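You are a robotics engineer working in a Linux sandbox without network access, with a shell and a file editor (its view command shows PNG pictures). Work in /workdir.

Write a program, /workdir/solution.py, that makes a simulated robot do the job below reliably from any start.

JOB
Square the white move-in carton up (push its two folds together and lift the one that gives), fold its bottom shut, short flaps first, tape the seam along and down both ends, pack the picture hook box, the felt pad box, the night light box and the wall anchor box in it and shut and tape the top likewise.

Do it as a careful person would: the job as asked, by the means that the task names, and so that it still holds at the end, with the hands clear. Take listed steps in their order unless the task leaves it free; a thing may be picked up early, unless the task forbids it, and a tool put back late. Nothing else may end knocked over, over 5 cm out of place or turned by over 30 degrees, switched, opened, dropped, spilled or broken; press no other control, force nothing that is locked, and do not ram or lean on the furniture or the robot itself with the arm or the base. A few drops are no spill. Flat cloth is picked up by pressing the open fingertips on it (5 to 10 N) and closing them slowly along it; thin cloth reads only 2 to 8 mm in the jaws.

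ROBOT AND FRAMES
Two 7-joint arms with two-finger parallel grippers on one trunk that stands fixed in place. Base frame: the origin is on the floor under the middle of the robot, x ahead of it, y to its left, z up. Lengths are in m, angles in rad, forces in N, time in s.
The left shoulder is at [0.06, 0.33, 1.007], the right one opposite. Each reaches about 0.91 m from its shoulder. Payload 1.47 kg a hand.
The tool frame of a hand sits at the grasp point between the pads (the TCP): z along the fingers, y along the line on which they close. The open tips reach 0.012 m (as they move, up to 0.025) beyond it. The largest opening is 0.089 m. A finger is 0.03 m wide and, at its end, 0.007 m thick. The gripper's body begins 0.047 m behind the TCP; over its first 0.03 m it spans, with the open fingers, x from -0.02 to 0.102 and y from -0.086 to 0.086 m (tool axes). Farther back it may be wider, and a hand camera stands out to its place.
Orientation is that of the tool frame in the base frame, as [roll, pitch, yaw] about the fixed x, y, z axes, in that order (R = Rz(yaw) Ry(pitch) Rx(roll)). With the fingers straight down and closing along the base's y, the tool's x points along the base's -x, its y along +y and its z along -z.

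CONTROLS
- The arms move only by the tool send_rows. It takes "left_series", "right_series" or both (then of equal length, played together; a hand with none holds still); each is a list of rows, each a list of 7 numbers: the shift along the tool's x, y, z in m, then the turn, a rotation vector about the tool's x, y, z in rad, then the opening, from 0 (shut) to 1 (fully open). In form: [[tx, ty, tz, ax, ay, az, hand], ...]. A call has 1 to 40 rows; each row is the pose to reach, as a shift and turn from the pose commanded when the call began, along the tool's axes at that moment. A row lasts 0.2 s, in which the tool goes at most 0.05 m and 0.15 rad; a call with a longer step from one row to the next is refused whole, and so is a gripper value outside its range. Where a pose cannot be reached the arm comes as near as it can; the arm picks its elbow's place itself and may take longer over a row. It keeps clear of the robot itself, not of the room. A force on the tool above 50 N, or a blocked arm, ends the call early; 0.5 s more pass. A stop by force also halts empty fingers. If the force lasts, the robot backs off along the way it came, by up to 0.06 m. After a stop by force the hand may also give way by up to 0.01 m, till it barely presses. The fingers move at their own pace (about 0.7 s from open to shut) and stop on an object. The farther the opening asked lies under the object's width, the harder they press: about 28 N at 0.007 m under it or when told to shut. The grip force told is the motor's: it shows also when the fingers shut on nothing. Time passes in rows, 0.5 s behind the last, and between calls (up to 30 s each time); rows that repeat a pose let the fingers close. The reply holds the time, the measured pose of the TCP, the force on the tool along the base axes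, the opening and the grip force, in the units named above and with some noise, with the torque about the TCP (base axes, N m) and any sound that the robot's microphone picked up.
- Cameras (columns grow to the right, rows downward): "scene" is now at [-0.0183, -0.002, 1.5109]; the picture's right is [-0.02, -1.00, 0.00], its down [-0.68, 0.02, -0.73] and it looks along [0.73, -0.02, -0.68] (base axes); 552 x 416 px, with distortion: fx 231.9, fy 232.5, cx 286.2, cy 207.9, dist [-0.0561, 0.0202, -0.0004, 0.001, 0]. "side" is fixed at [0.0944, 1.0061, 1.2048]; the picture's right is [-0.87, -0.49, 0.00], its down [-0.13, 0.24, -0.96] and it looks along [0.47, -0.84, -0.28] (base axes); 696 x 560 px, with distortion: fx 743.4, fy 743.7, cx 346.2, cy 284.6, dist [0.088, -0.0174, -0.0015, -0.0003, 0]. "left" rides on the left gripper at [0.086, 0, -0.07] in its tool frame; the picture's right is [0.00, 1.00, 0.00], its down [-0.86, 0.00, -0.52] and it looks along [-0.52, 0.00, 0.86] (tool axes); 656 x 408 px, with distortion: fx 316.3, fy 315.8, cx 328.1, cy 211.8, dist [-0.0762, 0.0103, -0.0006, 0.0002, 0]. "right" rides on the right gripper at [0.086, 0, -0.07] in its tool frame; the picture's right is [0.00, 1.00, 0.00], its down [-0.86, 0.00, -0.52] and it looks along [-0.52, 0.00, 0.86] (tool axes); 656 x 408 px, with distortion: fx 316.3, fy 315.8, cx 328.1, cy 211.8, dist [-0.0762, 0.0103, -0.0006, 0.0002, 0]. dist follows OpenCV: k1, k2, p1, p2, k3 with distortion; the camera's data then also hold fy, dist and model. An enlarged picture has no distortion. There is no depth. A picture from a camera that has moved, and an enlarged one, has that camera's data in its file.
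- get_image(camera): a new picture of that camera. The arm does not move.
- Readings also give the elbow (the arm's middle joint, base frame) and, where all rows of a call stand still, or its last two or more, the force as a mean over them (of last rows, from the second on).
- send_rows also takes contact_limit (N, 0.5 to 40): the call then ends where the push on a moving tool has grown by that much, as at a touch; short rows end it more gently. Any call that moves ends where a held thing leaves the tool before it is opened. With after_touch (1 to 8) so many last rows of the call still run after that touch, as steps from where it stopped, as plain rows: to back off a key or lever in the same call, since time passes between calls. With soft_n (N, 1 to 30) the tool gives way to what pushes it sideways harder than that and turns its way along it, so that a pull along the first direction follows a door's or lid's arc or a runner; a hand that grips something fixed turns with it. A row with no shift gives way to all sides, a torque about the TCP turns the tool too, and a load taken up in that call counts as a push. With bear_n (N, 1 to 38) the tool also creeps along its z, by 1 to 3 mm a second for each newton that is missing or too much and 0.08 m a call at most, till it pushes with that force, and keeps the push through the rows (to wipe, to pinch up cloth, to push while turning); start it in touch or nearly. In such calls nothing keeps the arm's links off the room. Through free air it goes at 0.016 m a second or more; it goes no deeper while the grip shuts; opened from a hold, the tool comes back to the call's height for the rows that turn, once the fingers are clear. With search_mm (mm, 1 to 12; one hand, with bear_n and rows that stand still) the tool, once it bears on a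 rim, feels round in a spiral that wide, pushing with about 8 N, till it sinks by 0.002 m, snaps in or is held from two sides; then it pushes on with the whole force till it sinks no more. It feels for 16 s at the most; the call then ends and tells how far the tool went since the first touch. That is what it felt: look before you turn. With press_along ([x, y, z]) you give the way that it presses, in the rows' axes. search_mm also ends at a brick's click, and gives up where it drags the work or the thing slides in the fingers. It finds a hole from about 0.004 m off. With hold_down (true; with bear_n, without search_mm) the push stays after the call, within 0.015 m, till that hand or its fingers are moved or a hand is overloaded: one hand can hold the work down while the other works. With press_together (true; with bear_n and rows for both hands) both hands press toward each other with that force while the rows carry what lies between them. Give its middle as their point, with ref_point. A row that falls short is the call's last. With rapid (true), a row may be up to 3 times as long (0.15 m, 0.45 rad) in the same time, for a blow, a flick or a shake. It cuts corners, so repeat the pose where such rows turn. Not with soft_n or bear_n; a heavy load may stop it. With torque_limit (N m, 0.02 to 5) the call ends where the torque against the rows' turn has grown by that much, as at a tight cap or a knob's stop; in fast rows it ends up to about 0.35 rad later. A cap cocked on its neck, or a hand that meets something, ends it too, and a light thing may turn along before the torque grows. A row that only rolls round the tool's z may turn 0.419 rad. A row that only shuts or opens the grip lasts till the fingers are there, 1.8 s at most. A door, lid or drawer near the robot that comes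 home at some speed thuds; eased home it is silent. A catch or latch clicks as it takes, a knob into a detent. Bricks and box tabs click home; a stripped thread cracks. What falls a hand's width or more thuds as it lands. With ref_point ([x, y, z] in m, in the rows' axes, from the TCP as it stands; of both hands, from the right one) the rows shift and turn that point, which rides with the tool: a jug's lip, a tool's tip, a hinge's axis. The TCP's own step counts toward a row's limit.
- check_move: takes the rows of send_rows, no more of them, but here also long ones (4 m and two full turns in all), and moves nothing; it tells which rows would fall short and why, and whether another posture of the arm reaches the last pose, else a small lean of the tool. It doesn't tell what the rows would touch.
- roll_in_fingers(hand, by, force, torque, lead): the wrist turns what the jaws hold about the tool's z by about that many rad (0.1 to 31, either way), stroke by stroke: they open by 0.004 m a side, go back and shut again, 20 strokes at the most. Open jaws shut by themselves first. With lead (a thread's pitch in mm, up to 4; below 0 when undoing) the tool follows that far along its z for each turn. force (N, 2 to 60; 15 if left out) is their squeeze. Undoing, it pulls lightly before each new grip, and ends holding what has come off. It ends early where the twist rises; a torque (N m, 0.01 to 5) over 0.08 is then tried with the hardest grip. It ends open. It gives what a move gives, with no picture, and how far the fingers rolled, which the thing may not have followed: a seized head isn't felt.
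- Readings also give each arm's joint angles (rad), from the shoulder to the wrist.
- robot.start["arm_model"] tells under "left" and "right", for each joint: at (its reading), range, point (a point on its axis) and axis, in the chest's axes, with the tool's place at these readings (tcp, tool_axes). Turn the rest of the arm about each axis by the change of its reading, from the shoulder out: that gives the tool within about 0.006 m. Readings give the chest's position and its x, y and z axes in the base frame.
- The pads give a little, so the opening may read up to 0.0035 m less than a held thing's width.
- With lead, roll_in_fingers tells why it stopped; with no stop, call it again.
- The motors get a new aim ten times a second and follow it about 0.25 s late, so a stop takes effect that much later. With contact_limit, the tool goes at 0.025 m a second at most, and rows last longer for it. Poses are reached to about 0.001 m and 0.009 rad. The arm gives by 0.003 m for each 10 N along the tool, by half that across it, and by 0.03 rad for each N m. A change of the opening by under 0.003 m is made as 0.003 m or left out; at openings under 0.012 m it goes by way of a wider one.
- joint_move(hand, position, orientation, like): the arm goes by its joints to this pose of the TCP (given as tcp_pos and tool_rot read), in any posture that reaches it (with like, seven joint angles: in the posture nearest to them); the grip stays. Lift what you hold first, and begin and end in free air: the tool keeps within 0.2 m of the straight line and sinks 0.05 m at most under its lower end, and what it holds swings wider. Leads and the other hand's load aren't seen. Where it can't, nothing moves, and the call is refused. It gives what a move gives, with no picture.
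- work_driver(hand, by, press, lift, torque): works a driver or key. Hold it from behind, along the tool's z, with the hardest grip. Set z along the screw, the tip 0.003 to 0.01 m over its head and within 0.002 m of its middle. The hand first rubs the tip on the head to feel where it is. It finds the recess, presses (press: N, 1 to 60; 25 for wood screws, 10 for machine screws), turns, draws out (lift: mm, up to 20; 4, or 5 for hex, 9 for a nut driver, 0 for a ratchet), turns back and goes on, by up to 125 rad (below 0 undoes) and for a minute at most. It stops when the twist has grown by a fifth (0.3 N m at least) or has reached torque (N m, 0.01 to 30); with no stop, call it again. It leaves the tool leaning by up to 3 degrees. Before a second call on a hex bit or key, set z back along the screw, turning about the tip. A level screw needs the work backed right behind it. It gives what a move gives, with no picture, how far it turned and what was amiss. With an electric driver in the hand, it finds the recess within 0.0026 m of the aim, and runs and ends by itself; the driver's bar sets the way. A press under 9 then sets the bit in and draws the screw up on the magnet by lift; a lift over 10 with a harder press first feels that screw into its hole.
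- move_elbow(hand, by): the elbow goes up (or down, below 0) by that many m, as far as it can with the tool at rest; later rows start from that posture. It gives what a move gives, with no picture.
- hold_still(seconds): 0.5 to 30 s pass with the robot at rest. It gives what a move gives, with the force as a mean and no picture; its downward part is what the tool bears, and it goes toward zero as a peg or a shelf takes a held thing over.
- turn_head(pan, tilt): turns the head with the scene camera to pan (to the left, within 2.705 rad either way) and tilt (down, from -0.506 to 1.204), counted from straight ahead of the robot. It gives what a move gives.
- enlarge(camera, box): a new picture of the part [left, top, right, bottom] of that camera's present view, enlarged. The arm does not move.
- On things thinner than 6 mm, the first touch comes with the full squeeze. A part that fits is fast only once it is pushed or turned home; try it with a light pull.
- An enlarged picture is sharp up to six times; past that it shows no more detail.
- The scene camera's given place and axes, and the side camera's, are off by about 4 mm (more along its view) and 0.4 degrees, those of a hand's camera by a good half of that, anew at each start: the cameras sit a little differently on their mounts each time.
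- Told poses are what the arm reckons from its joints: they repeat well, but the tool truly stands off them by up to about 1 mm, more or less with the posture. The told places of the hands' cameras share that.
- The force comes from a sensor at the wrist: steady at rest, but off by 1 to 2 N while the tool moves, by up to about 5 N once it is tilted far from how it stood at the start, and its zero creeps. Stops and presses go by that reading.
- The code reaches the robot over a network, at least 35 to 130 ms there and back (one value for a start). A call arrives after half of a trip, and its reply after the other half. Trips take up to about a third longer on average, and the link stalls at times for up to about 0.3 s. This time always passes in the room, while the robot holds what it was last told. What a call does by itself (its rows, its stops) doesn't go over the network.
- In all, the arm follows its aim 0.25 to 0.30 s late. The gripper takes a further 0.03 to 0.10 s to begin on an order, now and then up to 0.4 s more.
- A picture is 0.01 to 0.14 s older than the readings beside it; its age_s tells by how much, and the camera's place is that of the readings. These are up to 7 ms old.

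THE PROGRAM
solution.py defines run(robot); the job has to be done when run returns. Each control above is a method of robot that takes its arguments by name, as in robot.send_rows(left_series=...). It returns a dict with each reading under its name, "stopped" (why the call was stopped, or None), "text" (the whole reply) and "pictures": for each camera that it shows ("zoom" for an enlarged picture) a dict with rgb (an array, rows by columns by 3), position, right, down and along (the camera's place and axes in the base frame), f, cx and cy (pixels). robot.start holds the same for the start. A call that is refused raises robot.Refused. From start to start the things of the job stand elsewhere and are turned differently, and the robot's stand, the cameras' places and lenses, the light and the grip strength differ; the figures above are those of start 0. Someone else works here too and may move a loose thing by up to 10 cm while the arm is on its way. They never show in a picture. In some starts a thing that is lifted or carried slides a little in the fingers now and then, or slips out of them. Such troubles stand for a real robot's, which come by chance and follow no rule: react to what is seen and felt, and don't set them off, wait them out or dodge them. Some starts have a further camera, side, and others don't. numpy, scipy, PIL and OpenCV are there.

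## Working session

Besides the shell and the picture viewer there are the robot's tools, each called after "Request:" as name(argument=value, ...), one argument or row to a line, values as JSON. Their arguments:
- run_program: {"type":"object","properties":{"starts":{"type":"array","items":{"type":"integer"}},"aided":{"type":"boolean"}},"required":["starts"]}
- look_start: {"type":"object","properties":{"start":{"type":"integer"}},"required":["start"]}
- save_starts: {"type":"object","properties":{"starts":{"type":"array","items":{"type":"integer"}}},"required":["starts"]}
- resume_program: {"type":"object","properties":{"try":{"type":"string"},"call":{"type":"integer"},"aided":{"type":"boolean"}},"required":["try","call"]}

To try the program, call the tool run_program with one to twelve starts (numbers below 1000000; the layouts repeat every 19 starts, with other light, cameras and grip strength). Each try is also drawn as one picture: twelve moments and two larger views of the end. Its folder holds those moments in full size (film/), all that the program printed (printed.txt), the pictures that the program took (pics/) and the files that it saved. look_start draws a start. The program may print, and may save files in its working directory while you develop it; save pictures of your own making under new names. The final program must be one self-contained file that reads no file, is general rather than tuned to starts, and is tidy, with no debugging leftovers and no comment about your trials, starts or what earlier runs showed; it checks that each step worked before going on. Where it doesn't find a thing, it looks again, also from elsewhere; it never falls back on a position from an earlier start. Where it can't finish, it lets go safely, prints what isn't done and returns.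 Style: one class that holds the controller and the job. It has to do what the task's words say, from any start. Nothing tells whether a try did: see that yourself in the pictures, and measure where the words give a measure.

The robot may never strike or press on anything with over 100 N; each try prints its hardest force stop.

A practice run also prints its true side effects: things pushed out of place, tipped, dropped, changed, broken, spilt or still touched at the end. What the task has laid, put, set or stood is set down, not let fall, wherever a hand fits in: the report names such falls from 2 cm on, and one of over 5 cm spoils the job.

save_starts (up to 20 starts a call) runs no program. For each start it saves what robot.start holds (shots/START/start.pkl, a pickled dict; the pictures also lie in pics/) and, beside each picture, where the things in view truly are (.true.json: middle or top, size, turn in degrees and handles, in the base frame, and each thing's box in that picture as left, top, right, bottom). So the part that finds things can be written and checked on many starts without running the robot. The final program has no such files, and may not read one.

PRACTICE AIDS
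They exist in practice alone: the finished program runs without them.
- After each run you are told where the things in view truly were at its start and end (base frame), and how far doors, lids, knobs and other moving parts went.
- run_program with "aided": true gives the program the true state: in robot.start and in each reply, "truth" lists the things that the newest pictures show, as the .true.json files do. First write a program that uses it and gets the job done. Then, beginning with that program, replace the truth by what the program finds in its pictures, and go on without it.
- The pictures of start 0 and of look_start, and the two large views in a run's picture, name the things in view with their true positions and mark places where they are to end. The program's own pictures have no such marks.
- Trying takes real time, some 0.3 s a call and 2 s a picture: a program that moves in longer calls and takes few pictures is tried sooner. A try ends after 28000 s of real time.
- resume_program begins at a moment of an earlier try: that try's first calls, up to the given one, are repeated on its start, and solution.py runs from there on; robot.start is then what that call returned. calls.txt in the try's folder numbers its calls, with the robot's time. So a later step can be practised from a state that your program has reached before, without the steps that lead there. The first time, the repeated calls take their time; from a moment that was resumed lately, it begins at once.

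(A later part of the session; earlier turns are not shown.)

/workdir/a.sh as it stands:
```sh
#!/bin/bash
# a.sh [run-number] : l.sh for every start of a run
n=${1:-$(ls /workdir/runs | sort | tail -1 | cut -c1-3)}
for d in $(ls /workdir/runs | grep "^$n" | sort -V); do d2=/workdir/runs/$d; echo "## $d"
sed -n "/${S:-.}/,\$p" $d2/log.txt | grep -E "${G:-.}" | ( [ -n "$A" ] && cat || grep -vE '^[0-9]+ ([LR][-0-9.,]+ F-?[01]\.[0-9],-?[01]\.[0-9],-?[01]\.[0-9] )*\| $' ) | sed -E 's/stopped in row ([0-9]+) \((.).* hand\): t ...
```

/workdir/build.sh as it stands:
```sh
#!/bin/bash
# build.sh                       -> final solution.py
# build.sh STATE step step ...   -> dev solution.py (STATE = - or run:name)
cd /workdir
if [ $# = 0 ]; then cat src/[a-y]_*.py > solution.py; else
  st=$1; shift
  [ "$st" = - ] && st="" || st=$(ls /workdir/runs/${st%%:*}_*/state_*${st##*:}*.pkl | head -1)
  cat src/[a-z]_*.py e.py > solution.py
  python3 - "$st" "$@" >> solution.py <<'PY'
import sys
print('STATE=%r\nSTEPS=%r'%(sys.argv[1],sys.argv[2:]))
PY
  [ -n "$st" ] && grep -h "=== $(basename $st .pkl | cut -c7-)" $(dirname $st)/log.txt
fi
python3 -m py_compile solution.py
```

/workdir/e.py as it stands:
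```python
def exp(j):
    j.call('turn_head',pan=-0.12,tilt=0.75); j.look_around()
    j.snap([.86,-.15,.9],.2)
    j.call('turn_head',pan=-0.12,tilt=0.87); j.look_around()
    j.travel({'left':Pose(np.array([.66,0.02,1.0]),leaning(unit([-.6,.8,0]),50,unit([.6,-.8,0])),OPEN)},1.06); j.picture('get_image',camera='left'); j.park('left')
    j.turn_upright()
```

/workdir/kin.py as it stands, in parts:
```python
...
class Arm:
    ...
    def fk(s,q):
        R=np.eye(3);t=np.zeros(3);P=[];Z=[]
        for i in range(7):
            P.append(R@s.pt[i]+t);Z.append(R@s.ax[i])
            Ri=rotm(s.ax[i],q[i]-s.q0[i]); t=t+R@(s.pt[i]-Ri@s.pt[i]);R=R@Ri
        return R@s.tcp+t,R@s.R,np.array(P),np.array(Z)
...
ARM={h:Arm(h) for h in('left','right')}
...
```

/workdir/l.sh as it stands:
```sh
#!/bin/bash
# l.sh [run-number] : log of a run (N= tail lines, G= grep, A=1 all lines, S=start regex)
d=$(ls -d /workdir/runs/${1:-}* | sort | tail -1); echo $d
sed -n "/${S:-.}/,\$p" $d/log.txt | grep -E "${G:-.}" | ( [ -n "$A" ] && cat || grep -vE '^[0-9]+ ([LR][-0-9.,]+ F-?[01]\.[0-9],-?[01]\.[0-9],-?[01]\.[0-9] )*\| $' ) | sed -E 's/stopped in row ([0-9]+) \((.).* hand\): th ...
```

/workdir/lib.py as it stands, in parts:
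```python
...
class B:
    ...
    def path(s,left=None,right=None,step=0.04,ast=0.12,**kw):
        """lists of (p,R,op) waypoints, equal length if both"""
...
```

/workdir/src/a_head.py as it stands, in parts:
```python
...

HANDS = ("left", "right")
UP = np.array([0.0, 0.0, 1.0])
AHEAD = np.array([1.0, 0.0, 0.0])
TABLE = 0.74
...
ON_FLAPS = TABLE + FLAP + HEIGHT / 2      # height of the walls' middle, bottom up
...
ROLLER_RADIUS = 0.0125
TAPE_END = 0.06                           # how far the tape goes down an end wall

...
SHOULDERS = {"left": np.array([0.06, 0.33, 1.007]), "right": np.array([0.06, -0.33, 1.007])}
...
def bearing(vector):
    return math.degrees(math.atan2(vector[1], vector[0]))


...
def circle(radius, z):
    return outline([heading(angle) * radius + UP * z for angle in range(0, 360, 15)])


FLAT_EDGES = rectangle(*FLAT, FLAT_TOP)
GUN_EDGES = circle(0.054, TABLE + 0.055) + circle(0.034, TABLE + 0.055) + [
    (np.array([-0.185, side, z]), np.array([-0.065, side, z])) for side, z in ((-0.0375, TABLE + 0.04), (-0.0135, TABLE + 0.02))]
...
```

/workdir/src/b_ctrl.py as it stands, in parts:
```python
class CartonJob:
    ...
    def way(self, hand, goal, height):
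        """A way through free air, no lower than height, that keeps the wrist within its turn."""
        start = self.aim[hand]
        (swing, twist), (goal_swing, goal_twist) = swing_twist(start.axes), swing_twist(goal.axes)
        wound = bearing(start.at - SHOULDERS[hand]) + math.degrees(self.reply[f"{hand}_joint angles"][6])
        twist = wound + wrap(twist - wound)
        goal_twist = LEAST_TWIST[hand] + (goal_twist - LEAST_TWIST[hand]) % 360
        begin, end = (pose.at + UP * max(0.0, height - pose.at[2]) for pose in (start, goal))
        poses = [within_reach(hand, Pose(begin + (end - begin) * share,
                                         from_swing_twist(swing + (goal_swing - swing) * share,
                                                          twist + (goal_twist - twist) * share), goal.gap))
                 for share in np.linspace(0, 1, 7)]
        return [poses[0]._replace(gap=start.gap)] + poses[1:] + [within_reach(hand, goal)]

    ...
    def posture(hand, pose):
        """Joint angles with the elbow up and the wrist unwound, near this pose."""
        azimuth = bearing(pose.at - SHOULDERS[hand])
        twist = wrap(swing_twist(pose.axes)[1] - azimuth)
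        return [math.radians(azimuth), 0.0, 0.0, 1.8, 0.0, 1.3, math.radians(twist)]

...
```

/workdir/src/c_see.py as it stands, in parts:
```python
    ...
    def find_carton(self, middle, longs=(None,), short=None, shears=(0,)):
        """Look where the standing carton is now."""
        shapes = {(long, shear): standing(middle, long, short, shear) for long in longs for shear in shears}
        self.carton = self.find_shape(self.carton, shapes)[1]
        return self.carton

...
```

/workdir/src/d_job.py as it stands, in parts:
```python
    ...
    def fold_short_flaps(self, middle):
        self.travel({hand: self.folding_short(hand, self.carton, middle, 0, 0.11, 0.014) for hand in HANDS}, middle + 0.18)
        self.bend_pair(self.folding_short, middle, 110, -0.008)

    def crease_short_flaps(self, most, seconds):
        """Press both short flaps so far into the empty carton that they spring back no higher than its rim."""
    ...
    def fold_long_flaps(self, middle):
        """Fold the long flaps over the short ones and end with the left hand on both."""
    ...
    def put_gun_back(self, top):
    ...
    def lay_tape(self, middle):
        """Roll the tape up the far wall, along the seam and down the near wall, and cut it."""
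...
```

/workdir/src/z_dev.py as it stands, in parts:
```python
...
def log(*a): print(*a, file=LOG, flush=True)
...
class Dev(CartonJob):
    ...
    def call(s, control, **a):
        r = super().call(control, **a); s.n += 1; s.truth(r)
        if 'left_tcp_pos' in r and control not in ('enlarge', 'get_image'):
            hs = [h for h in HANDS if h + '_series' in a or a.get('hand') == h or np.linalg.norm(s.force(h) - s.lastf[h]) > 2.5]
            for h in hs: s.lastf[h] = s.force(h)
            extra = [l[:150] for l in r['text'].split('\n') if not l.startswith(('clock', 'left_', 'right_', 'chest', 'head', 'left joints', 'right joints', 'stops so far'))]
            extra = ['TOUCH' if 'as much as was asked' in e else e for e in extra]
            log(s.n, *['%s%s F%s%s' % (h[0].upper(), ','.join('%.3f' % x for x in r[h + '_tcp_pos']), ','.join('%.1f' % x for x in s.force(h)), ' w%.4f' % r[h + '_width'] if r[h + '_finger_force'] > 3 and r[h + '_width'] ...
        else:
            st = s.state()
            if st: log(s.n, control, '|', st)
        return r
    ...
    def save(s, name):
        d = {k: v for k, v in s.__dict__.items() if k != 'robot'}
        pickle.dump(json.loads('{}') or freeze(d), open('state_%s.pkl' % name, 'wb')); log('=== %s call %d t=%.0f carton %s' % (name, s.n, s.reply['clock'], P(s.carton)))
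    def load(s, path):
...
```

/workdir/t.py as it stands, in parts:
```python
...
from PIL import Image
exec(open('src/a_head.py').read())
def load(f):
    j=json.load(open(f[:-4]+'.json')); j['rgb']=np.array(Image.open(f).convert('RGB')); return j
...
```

View /workdir/v/a.png

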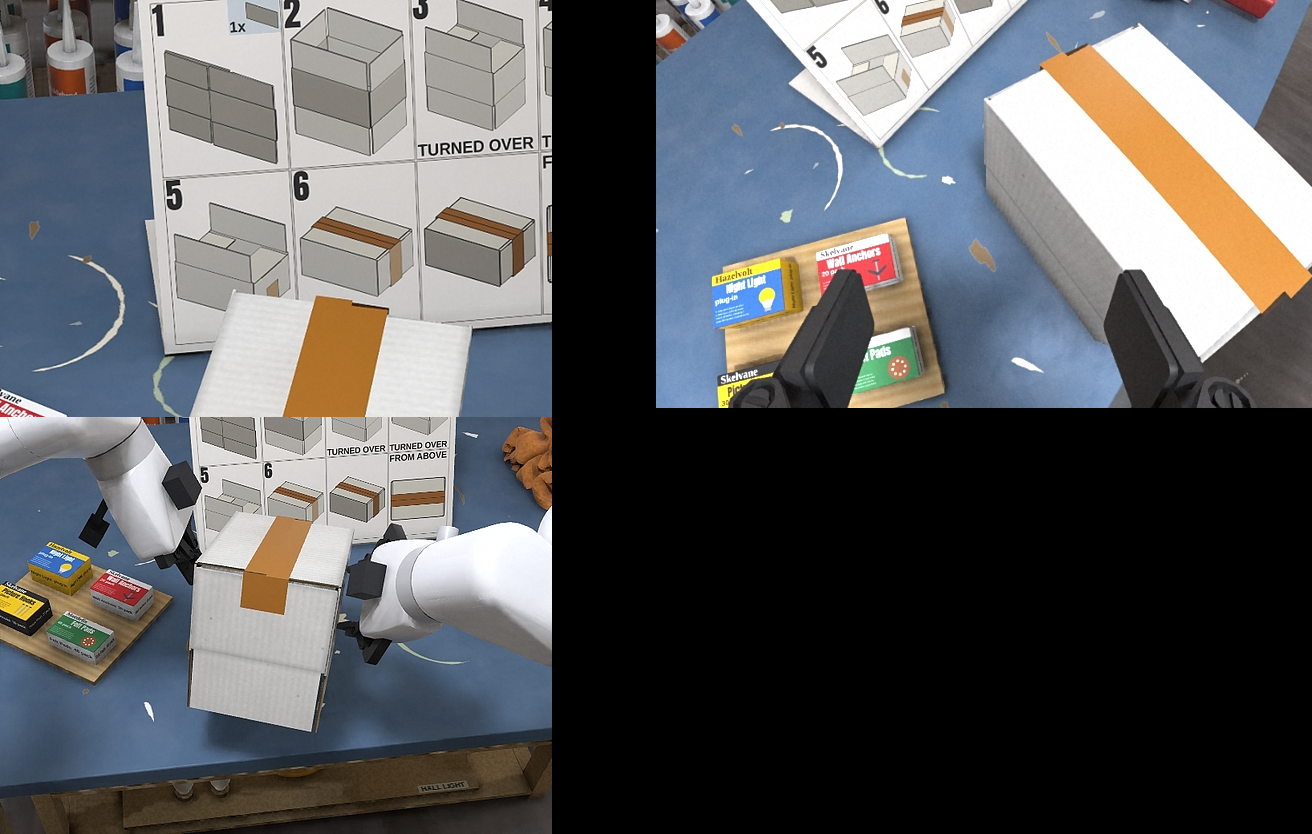

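```bash
cd /workdir; python3 - <<'E'
import pickle,glob,os
for f in sorted(glob.glob('runs/054_start5/state*'),key=os.path.getmtime)+sorted(glob.glob('runs/057_start5/state*'))+glob.glob('runs/058_start5/state_fail*'):
    s=pickle.load(open(f,'rb'))['reply']
    print(f[5:].ljust(48),'R',[round(x,1) for x in s['right_joint angles']],'L',[round(x,1) for x in s['left_joint angles']])
E
cat plan.py | head -50
```

```text
054_start5/state_0_survey.pkl                    R [1.6, -0.8, -0.9, 2.0, -0.6, 1.7, -2.3] L [-0.6, 0.1, -0.1, 1.8, 0.0, 1.2, 2.4]
054_start5/state_1_make_room.pkl                 R [0.2, -0.7, -0.7, 2.2, -0.4, 1.6, -0.3] L [-0.2, -0.7, -0.2, 2.3, -0.1, 1.5, -0.4]
054_start5/state_2_square_up.pkl                 R [-0.0, 0.5, -0.3, 1.5, 0.5, 1.3, -0.5] L [-0.2, -0.7, -0.2, 2.3, -0.1, 1.5, -0.4]
054_start5/state_3_stand_up.pkl                  R [-0.1, 0.4, -0.3, 1.4, 0.4, 1.5, -0.4] L [-1.1, 0.4, 1.2, 1.9, 0.6, 1.0, -0.2]
054_start5/state_4_swing_round.pkl               R [0.1, 0.2, -0.3, 1.6, 0.5, 1.4, 1.3] L [-0.6, -0.7, 0.0, 2.3, 0.0, 1.5, -0.6]
054_start5/state_5_fold_short_flaps.pkl          R [0.3, 0.6, -0.2, 1.0, 0.1, 1.2, 0.5] L [-0.6, -0.7, 0.0, 2.3, 0.0, 1.5, -0.6]
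054_start5/state_6_crease_short_flaps.pkl        R [0.3, 0.7, -0.1, 0.9, 0.1, 1.2, 0.5] L [0.4, 0.2, 0.5, 1.7, -0.2, 0.9, -2.5]
054_start5/state_7_fold_long_flaps.pkl           R [0.4, 0.4, -0.1, 1.4, 0.0, 1.1, 0.6] L [0.4, 0.3, 0.5, 1.6, -0.2, 0.9, -2.5]
054_start5/state_8_take_gun.pkl                  R [0.2, -0.0, -0.4, 1.9, 0.5, 1.3, 1.6] L [0.8, 0.4, -0.0, 1.7, -0.4, 0.6, 0.7]
054_start5/state_9_find_carton.pkl               R [-0.5, 1.0, 0.1, 1.1, -0.1, 1.1, -0.4] L [0.8, 0.4, -0.0, 1.7, -0.4, 0.6, 0.7]
054_start5/state_10_lay_tape.pkl                 R [-0.5, 1.0, 0.1, 1.1, -0.1, 1.1, -0.4] L [0.8, 0.4, -0.0, 1.7, -0.4, 0.6, 0.7]
054_start5/state_fail.pkl                        R [-0.6, 0.7, 0.7, 1.4, 1.3, 1.1, 1.1] L [0.8, 0.4, -0.0, 1.7, -0.4, 0.6, 0.7]
057_start5/state_0_take_gun.pkl                  R [0.2, -0.0, -0.4, 1.9, 0.5, 1.3, 1.6] L [0.8, 0.4, -0.0, 1.7, -0.4, 0.6, 0.7]
057_start5/state_1_find_carton.pkl               R [-1.0, 0.9, 0.7, 1.6, -0.6, 0.6, -0.2] L [0.8, 0.4, -0.0, 1.7, -0.4, 0.6, 0.7]
057_start5/state_2_lay_tape.pkl                  R [-1.0, 0.9, 0.7, 1.6, -0.6, 0.6, -0.2] L [0.8, 0.4, -0.0, 1.7, -0.4, 0.6, 0.7]
057_start5/state_3_put_gun_back.pkl              R [-1.9, 0.8, 2.3, 2.8, -0.8, -0.2, 2.6] L [-0.3, -0.7, -0.2, 2.3, -0.1, 1.5, -0.4]
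057_start5/state_4_snap.pkl                      R [-1.4, 1.2, 1.4, 1.5, -1.1, 1.1, 0.0] L [-0.3, -0.7, -0.2, 2.3, -0.1, 1.5, -0.4]
057_start5/state_5_park.pkl                      R [-1.4, 1.2, 1.4, 1.5, -1.1, 1.1, 0.0] L [-0.3, -0.7, -0.2, 2.3, -0.1, 1.5, -0.4]
057_start5/state_end.pkl                         R [-2.4, 1.1, 2.3, 2.1, -0.7, 1.8, 0.0] L [-0.3, -0.7, -0.2, 2.3, -0.1, 1.5, -0.4]
058_start5/state_fail.pkl                        R [-2.7, -0.1, 2.6, 2.4, -1.2, -0.3, 3.0] L [0.3, 0.9, 0.3, 0.9, 0.3, 1.3, 1.6]
from kin import *
from lib import *
def margin(a,q): return np.minimum(q-a.rng[:,0],a.rng[:,1]-q).min()
def iknull(a,p,R,q,it=30,gain=0.1):
    q=np.array(q,float); mid=a.rng.mean(1); span=(a.rng[:,1]-a.rng[:,0])/2
    for k in range(it):
        x,M,P,Z=a.fk(q); e=np.r_[p-x,0.3*Rot.from_matrix(R@M.T).as_rotvec()]
        J=np.vstack([np.cross(Z,x-P).T,0.3*Z.T]); Ji=J.T@np.linalg.inv(J@J.T+1e-5*np.eye(6))
        g=-((q-mid)/span)**5/span; g=g+0.6*np.cross(Z,P[3]-P)[:,2]*(np.arange(7)<3)
        dq=Ji@e+(gain if k<it-4 else 0)*(np.eye(7)-Ji@J)@g; dq*=min(1,0.3/max(1e-9,abs(dq).max()))
        q=np.clip(q+dq,a.rng[:,0]+0.01,a.rng[:,1]-0.01)
    x,M,P,Z=a.fk(q); return q,np.linalg.norm(np.r_[p-x,0.3*Rot.from_matrix(R@M.T).as_rotvec()])
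def postures(h,p,R,n=16,seed=0):
    a=ARM[h]; rs=np.random.RandomState(seed); out=[]
    for k in range(n):
        q=A([rs.uniform(-1.5,1.5),rs.uniform(0,1),rs.uniform(-1,1),rs.uniform(1,2.3),rs.uniform(-2.5,2.5),rs.uniform(-1,1.8),rs.uniform(-2.5,2.5)])
        q,e=iknull(a,p,R,q,60,0.5)
        if e<1e-3 and not any(abs(q-o).max()<0.5 for o in out): out.append(q)
    return out
def dense(W,step=0.03,ast=0.12):
    o=[W[0]]
    for (p0,R0),(p1,R1) in zip(W,W[1:]):
        rv=Rot.from_matrix(R0.T@R1).as_rotvec(); n=max(1,int(max(np.linalg.norm(A(p1)-p0)/step,np.linalg.norm(rv)/ast)))
        o+=[(A(p0)+(A(p1)-p0)*k/n,R0@Rot.from_rotvec(rv*k/n).as_matrix()) for k in range(1,n+1)]
    return o
def follow(h,W,n=16,verbose=True):
    a=ARM[h]; res=[]
    for q0 in postures(h,*W[0],n=n):
        q=q0; Q=[]; E=0
        for p,R in dense(W):
            q,e=iknull(a,p,R,q,8); Q.append(q); E=max(E,e)
        Q=A(Q); m=min(margin(a,q) for q in Q); ez=min(a.fk(q)[2][3][2] for q in Q[::3])
        res.append((E,m,q0,q,ez,abs(np.diff(Q,axis=0)).max() if len(Q)>1 else 0))
        if verbose: print(h,'err %.4f margin %.2f elbowz %.2f maxstep %.2f'%(E,m,ez,res[-1][5]),np.round(q0,2),'->',np.round(q,2))
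    return res
```

```bash
cd /workdir; python3 - <<'E'
from kin import *
np.set_printoptions(precision=2,suppress=True)
for h in ARM:
  for q in ([0,0,0,1.8,0,1.3,0],[0,0,0,1.8,0,1.3,1.0],[0.5,0,0,1.8,0,1.3,0],[0,0,0.5,1.8,0,1.3,0],[0,0,0,1.8,0.5,1.3,0]):
    p,R,P,Z=ARM[h].fk(q); print(h,q,p,'z',R[:,2],'camera heading %.0f'%np.degrees(np.arctan2(R[1,0],R[0,0])),'elbow',P[3])
import pickle
for n in range(19):
    s=pickle.load(open('shots/%d/start.pkl'%n,'rb')); print(n,np.round(s['right_joint angles'],1),np.round(s['left_joint angles'],1),np.round(s['right_tool_rot'],1),np.round(s['left_tool_rot'],1))
E
```

```text
left [0, 0, 0, 1.8, 0, 1.3, 0] [0.55 0.33 1.05] z [ 0.04  0.   -1.  ] camera heading -0 elbow [0.11 0.33 1.3 ]
left [0, 0, 0, 1.8, 0, 1.3, 1.0] [0.55 0.33 1.05] z [ 0.04  0.   -1.  ] camera heading 57 elbow [0.11 0.33 1.3 ]
left [0.5, 0, 0, 1.8, 0, 1.3, 0] [0.49 0.1  1.05] z [ 0.04 -0.02 -1.  ] camera heading -29 elbow [0.11 0.3  1.3 ]
left [0, 0, 0.5, 1.8, 0, 1.3, 0] [0.49 0.1  1.05] z [ 0.04 -0.02 -1.  ] camera heading -29 elbow [0.11 0.3  1.3 ]
left [0, 0, 0, 1.8, 0.5, 1.3, 0] [0.56 0.23 1.08] z [ 0.07 -0.46 -0.88] camera heading 7 elbow [0.11 0.33 1.3 ]
right [0, 0, 0, 1.8, 0, 1.3, 0] [ 0.55 -0.33  1.05] z [ 0.04  0.   -1.  ] camera heading -0 elbow [ 0.11 -0.33  1.3 ]
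right [0, 0, 0, 1.8, 0, 1.3, 1.0] [ 0.55 -0.33  1.05] z [ 0.04  0.   -1.  ] camera heading -57 elbow [ 0.11 -0.33  1.3 ]
right [0.5, 0, 0, 1.8, 0, 1.3, 0] [ 0.49 -0.1   1.05] z [ 0.04  0.02 -1.  ] camera heading 29 elbow [ 0.11 -0.3   1.3 ]
right [0, 0, 0.5, 1.8, 0, 1.3, 0] [ 0.49 -0.1   1.05] z [ 0.04  0.02 -1.  ] camera heading 29 elbow [ 0.11 -0.3   1.3 ]
right [0, 0, 0, 1.8, 0.5, 1.3, 0] [ 0.56 -0.23  1.08] z [ 0.07  0.46 -0.88] camera heading -7 elbow [ 0.11 -0.33  1.3 ]
0 [ 1.6 -0.6 -1.1  2.1 -0.5  1.4 -2.5] [ 0.7 -0.3 -0.2  2.1 -0.1  1.3 -2.7] [ 3.1  0.  -3.1] [ 3.1  0.  -3.1]
1 [ 1.4 -0.5 -0.8  2.2 -0.4  1.4 -2.4] [-0.4  0.1 -0.2  1.7  0.   1.3  2.5] [-3.1  0.   3.1] [ 3.1  0.  -3.1]
2 [ 1.4 -0.5 -0.8  2.2 -0.4  1.4 -2.4] [ 0.7 -0.3 -0.3  2.1 -0.1  1.4 -2.7] [ 3.1 -0.   3.1] [-3.1  0.   3.1]
3 [-1.2 -0.4  0.9  2.1  0.3  1.3  2.7] [ 0.4  0.1  0.2  1.7 -0.   1.4 -2.5] [-3.1  0.  -3.1] [ 3.1  0.  -3.1]
4 [ 1.4 -0.6 -0.8  2.1 -0.4  1.5 -2.4] [-0.6  0.1 -0.1  1.8  0.   1.3  2.5] [-3.1  0.  -3.1] [-3.1  0.   3.1]
5 [ 1.6 -0.8 -0.9  2.  -0.6  1.7 -2.3] [-0.6  0.1 -0.1  1.8  0.   1.2  2.4] [-3.1  0.  -3.1] [-3.1  0.  -3.1]
6 [ 1.5 -0.3 -0.9  2.  -0.2  1.4 -2.5] [ 1.1 -0.5 -0.4  2.1 -0.2  1.5 -2.4] [-3.1  0.   3.1] [ 3.1  0.  -3.1]
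7 [ 1.6 -0.5 -1.2  2.1 -0.5  1.3 -2.5] [ 0.7 -0.3 -0.3  2.2 -0.1  1.2 -2.7] [-3.1  0.   3.1] [-3.1  0.  -3.1]
8 [ 1.7 -0.4 -1.2  2.1 -0.4  1.3 -2.5] [ 1.9 -0.6 -1.3  2.  -0.6  1.3 -2.4] [-3.1  0.  -3.1] [ 3.1  0.  -3.1]
9 [ 1.5 -0.8 -0.9  2.2 -0.6  1.5 -2.3] [ 0.5 -0.1  0.1  2.   0.   1.2 -2.6] [ 3.1 -0.   3.1] [3.1 0.  3.1]
10 [ 1.3 -0.4 -1.1  2.1 -0.4  1.3 -2.8] [-0.5  0.4  0.8  1.7 -0.3  1.2 -2.7] [-3.1  0.   3.1] [-3.1  0.   3.1]
11 [ 1.1 -0.6 -0.8  2.2 -0.4  1.4 -2.7] [ 0.5  0.1  0.2  1.6 -0.   1.4 -2.4] [3.1 0.  3.1] [-3.1  0.  -3.1]
12 [-1.2 -0.4  0.9  2.1  0.4  1.4  2.8] [-0.1  0.2 -0.5  1.8  0.1  1.2  2.5] [-3.1 -0.  -3.1] [ 3.1  0.  -3.1]
13 [ 1.4 -0.6 -0.8  2.1 -0.4  1.5 -2.4] [ 0.8 -0.3 -0.1  2.  -0.   1.4 -2.5] [3.1 0.  3.1] [-3.1  0.   3.1]
14 [ 1.2 -0.3 -1.   2.  -0.2  1.3 -2.8] [ 0.8 -0.2 -0.3  2.  -0.1  1.3 -2.6] [3.1 0.  3.1] [-3.1  0.   3.1]
15 [ 1.3 -0.7 -0.8  2.2 -0.5  1.5 -2.4] [ 0.5 -0.1  0.   1.9  0.   1.3 -2.6] [3.1 0.  3.1] [-3.1  0.   3.1]
16 [ 1.5 -0.3 -0.9  2.  -0.2  1.4 -2.5] [-0.8 -0.3 -0.1  2.2 -0.   1.2  2.3] [3.1 0.  3.1] [ 3.1  0.  -3.1]
17 [ 1.6 -0.6 -1.1  2.1 -0.5  1.4 -2.5] [ 0.9 -0.4 -0.5  2.1 -0.2  1.4 -2.6] [ 3.1  0.  -3.1] [-3.1  0.  -3.1]
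18 [ 1.9 -0.7 -1.5  1.8 -0.7  1.4 -2.6] [-0.6 -0.3 -0.   2.  -0.   1.4  2.5] [-3.1  0.   3.1] [ 3.1  0.  -3.1]
```

```bash
cd /workdir; python3 - <<'E'
p='src/b_ctrl.py'; s=open(p).read()
s=s.replace('''        wound = bearing(start.at - SHOULDERS[hand]) + math.degrees(self.reply[f"{hand}_joint angles"][6])
''','''        wound = bearing(start.at - SHOULDERS[hand]) + SIDES[hand] * math.degrees(self.reply[f"{hand}_joint angles"][6])
''')
s=s.replace('''        return [math.radians(azimuth), 0.0, 0.0, 1.8, 0.0, 1.3, math.radians(twist)]''','''        return [-SIDES[hand] * math.radians(azimuth), 0.0, 0.0, 1.8, 0.0, 1.3, SIDES[hand] * math.radians(twist)]''')
open(p,'w').write(s)
p='src/a_head.py'; s=open(p).read()
s=s.replace('''HANDS = ("left", "right")
''','''HANDS = ("left", "right")
SIDES = {"left": 1, "right": -1}
''')
s=s.replace("TAPE_END = 0.06  ","TAPE_END = 0.066 ")
s=s.replace("circle(0.034, TABLE + 0.055)","circle(0.0365, TABLE + 0.055)")
open(p,'w').write(s)
p='src/z_dev.py'; s=open(p).read()
s=s.replace('''log('=== %s call %d t=%.0f carton %s' % (name, s.n, s.reply['clock'], P(s.carton)))''','''log('=== %s call %d t=%.0f carton %s' % (name, s.n, s.reply['clock'], P(s.carton)), *[h[0].upper() + ','.join('%.1f' % q for q in s.reply[h + '_joint angles']) for h in HANDS])''')
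s=s.replace('''            log(s.n, *['%s%s F''','''            if control == 'joint_move': extra.append('JOINTMOVE')
            log(s.n, *['%s%s F''')
open(p,'w').write(s)
E
cat > steps.txt <<'E'
survey make_room square_up stand_up swing_round j.fold_short_flaps(ON_FLAPS) j.crease_short_flaps(156,10) j.fold_long_flaps(ON_FLAPS) take_gun j.find_carton(ON_FLAPS) j.lay_tape(ON_FLAPS) j.put_gun_back(.9187) turn_upright
E
./build.sh - $(cat steps.txt)
```

```text
(no output)
```

Request:
run_program(
  starts=[5,15],
  aided=true,
)

```text
start 5: the program ran to its end; ended at 317 s after 151 calls; force stops 0; side effects: mk carton back bottom is still touched; mk gun is still touched; picture: runs/059_start5/film.png
truly, at the start (base frame, m): picture hook box middle [0.794, 0.209, 0.766], turned -127.0 degrees; white move-in carton inside top [0.591, -0.152, 0.818], turned -87.0 degrees; felt pad box middle [0.724, 0.117, 0.763], turned -127.0 degrees; night light box middle [0.874, 0.149, 0.768], turned -127.0 degrees; wall anchor box middle [0.804, 0.056, 0.765], turned -127.0 degrees; white move-in carton back bottom flap middle [0.554, -0.304, 0.751], turned to 0.0 degrees (shut 90.0, open 0.0); white move-in carton right bottom flap middle [0.559, -0.339, 0.744], turned to -0.0 degrees (shut 90.0, open 0.0); white move-in carton front bottom flap middle [0.547, -0.154, 0.742], turned to 0.0 degrees (shut 90.0, open 0.0); white move-in carton left bottom flap middle [0.549, -0.119, 0.748], turned to 0.0 degrees (shut 90.0, open 0.0); white move-in carton back wall middle [0.643, -0.3, 0.751], turned to 178.0 degrees (shut 90.0, open 0.0); white move-in carton right wall middle [0.644, -0.335, 0.744], turned to 2.0 degrees (shut 90.0, open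 0.0); white move-in carton left wall middle [0.634, -0.115, 0.748], turned to 2.0 degrees (shut 90.0, open 0.0)
truly, at the end (base frame, m): white move-in carton middle [0.604, -0.187, 0.866], turned -23.0 degrees; picture hook box middle [0.794, 0.209, 0.766], turned -127.0 degrees; white move-in carton inside top [0.634, -0.117, 0.911], turned -23.0 degrees; felt pad box middle [0.724, 0.117, 0.763], turned -127.0 degrees; night light box middle [0.874, 0.149, 0.768], turned -127.0 degrees; wall anchor box middle [0.804, 0.056, 0.765], turned -127.0 degrees; white move-in carton back bottom flap middle [0.654, -0.083, 0.917], turned to 90.4 degrees (shut 90.0, open 0.0); white move-in carton back wall middle [0.669, -0.048, 0.866], turned to 92.1 degrees (shut 90.0, open 0.0); red tape gun middle [0.449, -0.036, 0.987], turned -25.0 degrees; white move-in carton left bottom flap middle [0.568, -0.09, 0.909], turned to 96.9 degrees (shut 90.0, open 0.0); white move-in carton front bottom flap middle [0.619, -0.152, 0.917], turned to 90.5 degrees (shut 90.0, open 0.0); white move-in carton right bottom flap middle [0.705, -0.145, 0.912], turned to 91.7 degrees (shut 90.0, open 0.0); white move-in carton left wall middle [0.533, -0.074, 0.866], turned to 87.9 degrees (shut 90.0, open 0.0); white move-in carton back top flap middle [0.668, -0.049, 0.778], turned to 2.1 degrees (shut 90.0, open 0.0); white move-in carton right wall middle [0.739, -0.161, 0.866], turned to 87.9 degrees (shut 90.0, open 0.0); white move-in carton left top flap middle [0.533, -0.074, 0.782], turned to -0.0 degrees (shut 90.0, open 0.0)
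truly, parts that move: white move-in carton back bottom flap turns from 90 (shut) to 0 (open) degrees: 0 at the start, -1.5 to 90.4 on the way, 90.4 at the end; white move-in carton right bottom flap turns from 90 (shut) to 0 (open) degrees: -0 at the start, -0 to 148.8 on the way, 91.7 at the end; white move-in carton front bottom flap turns from 90 (shut) to 0 (open) degrees: 0 at the start, -0.5 to 90.5 on the way, 90.5 at the end; white move-in carton left bottom flap turns from 90 (shut) to 0 (open) degrees: 0 at the start, 0 to 160.1 on the way, 96.9 at the end; white move-in carton back wall turns from 90 (shut) to 0 (open) degrees: 178 at the start, 47 to 178 on the way, 92.1 at the end; white move-in carton right wall turns from 90 (shut) to 0 (open) degrees: 2 at the start, 2 to 133 on the way, 87.9 at the end; white move-in carton left wall turns from 90 (shut) to 0 (open) degrees: 2 at the start, 2 to 133 on the way, 87.9 at the end; white move-in carton back top flap turns from 90 (shut) to 0 (open) degrees: 0 at the start, -1.6 to 2.5 on the way, 2.1 at the end

start 15: the program ran to its end; ended at 289 s after 138 calls; force stops 0; side effects: mk carton back bottom is still touched; mk carton front bottom is still touched; mk gun is still touched; picture: runs/059_start15/film.png
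truly, at the start (base frame, m): white move-in carton middle [0.709, -0.347, 0.742], turned 90.0 degrees; picture hook box middle [0.682, 0.032, 0.766], turned 79.0 degrees; white move-in carton inside top [0.754, -0.347, 0.818], turned 90.0 degrees; felt pad box middle [0.704, 0.145, 0.763], turned 79.0 degrees; night light box middle [0.584, 0.05, 0.768], turned 79.0 degrees; wall anchor box middle [0.606, 0.164, 0.765], turned 79.0 degrees; spares board middle [0.644, 0.098, 0.744], turned 79.0 degrees; white move-in carton back top flap middle [0.62, -0.197, 0.751], turned to 0.0 degrees (shut 90.0, open 0.0); white move-in carton right top flap middle [0.624, -0.162, 0.744], turned to -0.0 degrees (shut 90.0, open 0.0); white move-in carton front top flap middle [0.62, -0.347, 0.742], turned to 0.0 degrees (shut 90.0, open 0.0); white move-in carton left top flap middle [0.624, -0.382, 0.748], turned to 0.0 degrees (shut 90.0, open 0.0); white move-in carton back wall middle [0.709, -0.197, 0.751], turned to 178.0 degrees (shut 90.0, open 0.0)
truly, at the end (base frame, m): white move-in carton middle [0.653, -0.055, 0.866], turned 160.0 degrees; picture hook box middle [0.682, 0.032, 0.766], turned 79.0 degrees; white move-in carton inside top [0.627, -0.127, 0.911], turned 160.0 degrees; felt pad box middle [0.704, 0.145, 0.763], turned 79.0 degrees; night light box middle [0.584, 0.05, 0.768], turned 79.0 degrees; wall anchor box middle [0.606, 0.164, 0.765], turned 79.0 degrees; white move-in carton right bottom flap middle [0.554, -0.103, 0.909], turned to 95.6 degrees (shut 90.0, open 0.0); white move-in carton back bottom flap middle [0.609, -0.162, 0.917], turned to 90.5 degrees (shut 90.0, open 0.0); red tape gun middle [0.783, -0.181, 1.061], turned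 44.0 degrees; white move-in carton front bottom flap middle [0.64, -0.091, 0.917], turned to 90.4 degrees (shut 90.0, open 0.0); white move-in carton right wall middle [0.519, -0.089, 0.866], turned to 87.8 degrees (shut 90.0, open 0.0); white move-in carton back wall middle [0.596, -0.198, 0.866], turned to 92.2 degrees (shut 90.0, open 0.0); white move-in carton left bottom flap middle [0.694, -0.15, 0.912], turned to 91.7 degrees (shut 90.0, open 0.0); white move-in carton right top flap middle [0.519, -0.089, 0.782], turned to -0.0 degrees (shut 90.0, open 0.0); white move-in carton back top flap middle [0.596, -0.197, 0.778], turned to 0.8 degrees (shut 90.0, open 0.0); white move-in carton left wall middle [0.73, -0.164, 0.866], turned to 87.8 degrees (shut 90.0, open 0.0)
truly, parts that move: white move-in carton back top flap turns from 90 (shut) to 0 (open) degrees: 0 at the start, 0 to 4.2 on the way, 0.8 at the end; white move-in carton right top flap turns from 90 (shut) to 0 (open) degrees: -0 at the start, -0.1 to -0 on the way, -0 at the end; white move-in carton front top flap turns from 90 (shut) to 0 (open) degrees: 0 at the start, -0.4 to 2.6 on the way, 2 at the end; white move-in carton left top flap turns from 90 (shut) to 0 (open) degrees: 0 at the start, 0 to 0 on the way, 0 at the end; white move-in carton back wall turns from 90 (shut) to 0 (open) degrees: 178 at the start, 46.4 to 178 on the way, 92.2 at the end; white move-in carton left wall turns from 90 (shut) to 0 (open) degrees: 2 at the start, 2 to 133.6 on the way, 87.8 at the end; white move-in carton right wall turns from 90 (shut) to 0 (open) degrees: 2 at the start, 2 to 133.6 on the way, 87.8 at the end; white move-in carton back bottom flap turns from 90 (shut) to 0 (open) degrees: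 0 at the start, -0.2 to 90.5 on the way, 90.5 at the end
```

```bash
cd /workdir; G='===|JOINT|reach|File|heard|stopped' W=190 ./a.sh
```

```text
## 059_start5
=== 0_survey call 0 t=0 carton None L-0.6,0.1,-0.1,1.8,0.0,1.2,2.4 R1.6,-0.8,-0.9,2.0,-0.6,1.7,-2.3
=== 1_make_room call 12 t=18 carton (0.6391,-0.2240,-86.3) L-0.2,-0.7,-0.2,2.3,-0.1,1.5,-0.4 R0.3,-0.8,-0.7,2.2,-0.5,1.6,-0.2
  spot (0.6391,-0.2240,-86.3) -> (0.6400,-0.2300,-86.0) room 0.027 foot 0.078 reach [0.11  0.118 0.141 0.146 0.106 0.21 ]
=== 2_square_up call 22 t=35 carton (0.6388,-0.2275,-86.4) L-0.2,-0.7,-0.2,2.3,-0.1,1.5,-0.4 R0.1,0.5,-0.5,1.5,0.6,1.4,-0.5
36 L0.606,-0.024,0.786 F1.0,-3.0,1.8 R0.624,-0.273,0.913 F0.1,2.0,-1.7 LEFT-TOOL r | C=0.636,-0.155,0.757/-87/8 lw=90
=== 3_stand_up call 43 t=81 carton (0.6330,-0.1563,-88.6) L-1.1,0.5,1.2,1.9,0.5,1.0,-0.2 R0.1,0.5,-0.5,1.3,0.5,1.5,-0.4
  spot (0.5600,-0.1600,-22.0) -> (0.6300,-0.1200,-22.0) room 0.097 foot 0.021 reach [0.167 0.101 0.052 0.06  0.029 0.102 0.098 0.139 0.03  0.052 0.067 0.017 0.11 ]
  spot (0.6300,-0.1200,-80.0) -> (0.6300,-0.1200,-95.0) room 0.063 foot 0.048 reach [0.083 0.033 0.114]
=== 4_swing_round call 52 t=106 carton (0.6320,-0.1170,-93.6) L-0.6,-0.7,0.1,2.3,0.0,1.5,-0.6 R0.3,0.3,-0.5,1.5,0.6,1.4,1.4
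  spot (0.5600,-0.1600,-22.0) -> (0.6300,-0.1200,-22.0) room 0.097 foot 0.021 reach [0.167 0.101 0.052 0.06  0.029 0.102 0.098 0.139 0.03  0.052 0.067 0.017 0.11 ]
=== 5_fold_short_flaps call 61 t=126 carton (0.6385,-0.1200,-21.8) L-0.6,-0.7,0.1,2.3,0.0,1.5,-0.6 R0.4,0.7,-0.3,0.9,0.2,1.3,0.5
=== 6_crease_short_flaps call 76 t=172 carton (0.6385,-0.1200,-21.8) L0.3,0.1,0.4,1.8,-0.1,0.9,-2.7 R0.4,0.7,-0.3,0.9,0.2,1.3,0.5
=== 7_fold_long_flaps call 81 t=194 carton (0.6245,-0.1150,-22.7) L0.3,0.3,0.5,1.7,-0.1,0.9,-2.7 R0.6,0.5,-0.4,1.3,0.1,1.1,0.6
=== 8_take_gun call 107 t=243 carton (0.6220,-0.1150,-23.4) L0.8,0.4,-0.1,1.8,-0.2,0.5,0.5 R0.5,-0.1,-0.5,1.9,0.4,1.1,1.8
=== 9_find_carton call 112 t=253 carton (0.6220,-0.1150,-23.4) L0.8,0.4,-0.1,1.8,-0.2,0.5,0.5 R-0.2,0.8,-0.4,1.5,0.8,0.6,-1.0
=== 10_lay_tape call 113 t=253 carton (0.6275,-0.1140,-23.9) L0.8,0.4,-0.1,1.8,-0.2,0.5,0.5 R-0.2,0.8,-0.4,1.5,0.8,0.6,-1.0
125 R0.764,-0.182,1.109 F-4.2,2.3,0.6 w0.0228 heard: rip, rip | inhand=54,-20,6/2
126 R0.749,-0.173,1.127 F-1.3,0.6,-6.2 w0.0219 heard: rip | rbf=92 inhand=54,-18,6/2
127 R0.729,-0.165,1.127 F-1.3,0.7,-6.8 w0.0219 heard: rip | inhand=54,-18,8/2
128 R0.683,-0.145,1.127 F-1.2,1.0,-7.1 w0.0219 heard: rip, rip | inhand=54,-18,6/1
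135 R0.471,-0.051,1.101 F-0.8,1.6,-6.9 w0.0225 heard: rip, rip, rip, rip, rip | inhand=54,-18,6/0
136 R0.439,-0.037,1.090 F-0.7,0.8,-1.7 w0.0219 heard: rip | inhand=54,-18,6/1
142 R0.413,-0.025,1.070 F3.3,-1.7,-0.2 w0.0225 heard: rip | C=0.599,-0.187,0.866/-24/90
145 L0.640,-0.042,0.940 F-1.2,1.2,-13.8 R0.418,-0.026,1.012 F7.4,-3.1,-3.9 w0.0237 heard: snap, rip, snap | C=0.601,-0.187,0.866/-23/90 inhand=56,-14,4/-1
File "solution.py", line 1182, in lay_tape <run_path>.Trouble: the tape is not cut
=== fail call 150 t=317 carton (0.6275,-0.1140,-23.9) L0.2,0.8,0.2,1.0,0.5,1.3,-0.1 R0.2,-0.5,0.5,2.7,2.6,0.6,-0.1
## 059_start15
=== 0_survey call 0 t=0 carton None L0.5,-0.1,0.0,1.9,0.0,1.3,-2.6 R1.3,-0.7,-0.8,2.2,-0.5,1.5,-2.4
=== 1_make_room call 12 t=17 carton (0.7089,-0.2724,89.8) L-0.4,-0.7,-0.1,2.3,-0.1,1.5,-0.5 R0.1,-0.7,-0.6,2.2,-0.4,1.5,-0.4
  spot (0.7089,-0.2724,89.8) -> (0.5600,-0.2200,98.0) room 0.001 foot -0.001 reach [0.177 0.193 0.031 0.001 0.119 0.02 ]
  spot (0.5844,-0.2256,102.2) -> (0.5600,-0.2200,98.0) room 0.001 foot -0.001 reach [0.177 0.193 0.031 0.001 0.119 0.02 ]
=== 2_square_up call 34 t=49 carton (0.5644,-0.2250,100.2) L-0.4,-0.7,-0.1,2.3,-0.1,1.5,-0.5 R1.2,0.5,-0.7,1.6,-0.0,1.3,0.6
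49 L0.547,-0.235,0.906 F0.9,-0.2,-2.4 R0.587,-0.460,0.819 F1.2,-0.6,-0.9 LEFT-TOOL l | C=0.575,-0.292,0.742/98/0 lw=107
=== 3_stand_up call 54 t=94 carton (0.5740,-0.2846,-82.1) L0.2,0.2,0.5,1.7,0.2,0.9,0.6 R-0.6,0.9,-0.4,0.8,0.8,2.2,-0.8
  spot (0.5600,-0.1600,-22.0) -> (0.6200,-0.1300,-18.0) room 0.029 foot 0.013 reach [0.164 0.102 0.059 0.067 0.05  0.113 0.124 0.135 0.02  0.025 0.046 0.038 0.101]
  spot (0.6200,-0.1300,-80.0) -> (0.6200,-0.1700,-80.0) room 0.021 foot 0.029 reach [0.132 0.213 0.143]
56 L0.551,-0.121,0.931 F0.2,0.2,0.2 R0.602,-0.446,0.935 F-0.7,-0.9,-1.0 right hand out of reach, approached as far as the arm can: row 5 (row 5: the arm is stretched; short by 0.007 m and 0.
=== 4_swing_round call 64 t=122 carton (0.6210,-0.1680,-80.5) L-0.0,-0.7,-0.3,2.3,-0.2,1.6,-0.3 R-0.3,0.0,0.1,2.0,1.1,0.8,0.3
  spot (0.5600,-0.1600,-22.0) -> (0.6200,-0.1300,-18.0) room 0.029 foot 0.013 reach [0.164 0.102 0.059 0.067 0.05  0.113 0.124 0.135 0.02  0.025 0.046 0.038 0.101]
=== 5_fold_short_flaps call 73 t=141 carton (0.6290,-0.1325,-17.3) L-0.0,-0.7,-0.3,2.3,-0.2,1.6,-0.3 R0.0,0.7,0.4,1.0,-0.3,1.3,0.7
=== 6_crease_short_flaps call 88 t=187 carton (0.6290,-0.1325,-17.3) L1.0,0.1,-0.2,1.8,-0.0,0.9,-2.6 R0.0,0.7,0.3,0.9,-0.3,1.3,0.6
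=== 7_fold_long_flaps call 93 t=208 carton (0.6190,-0.1265,-18.0) L0.9,0.3,-0.2,1.6,0.0,0.9,-2.7 R-0.0,0.5,0.4,1.3,-0.2,1.1,0.7
=== 8_take_gun call 118 t=255 carton (0.6175,-0.1265,-18.0) L1.4,0.5,-0.7,1.8,0.2,0.5,0.4 R-0.3,-0.0,0.2,1.9,0.5,1.2,1.6
=== 9_find_carton call 123 t=266 carton (0.6175,-0.1265,-18.0) L1.4,0.5,-0.7,1.8,0.2,0.5,0.4 R-0.7,0.9,0.2,1.4,0.1,0.6,-0.7
=== 10_lay_tape call 124 t=266 carton (0.6215,-0.1270,-19.7) L1.4,0.5,-0.7,1.8,0.2,0.5,0.4 R-0.7,0.9,0.2,1.4,0.1,0.6,-0.7
File "solution.py", line 1156, in lay_tape File "solution.py", line 1146, in listen <run_path>.Trouble: no tape comes off on the far wall
=== fail call 137 t=289 carton (0.6215,-0.1270,-19.7) L1.4,0.5,-0.7,1.8,0.2,0.5,0.4 R-0.6,0.7,0.9,1.3,0.7,0.9,1.5
```

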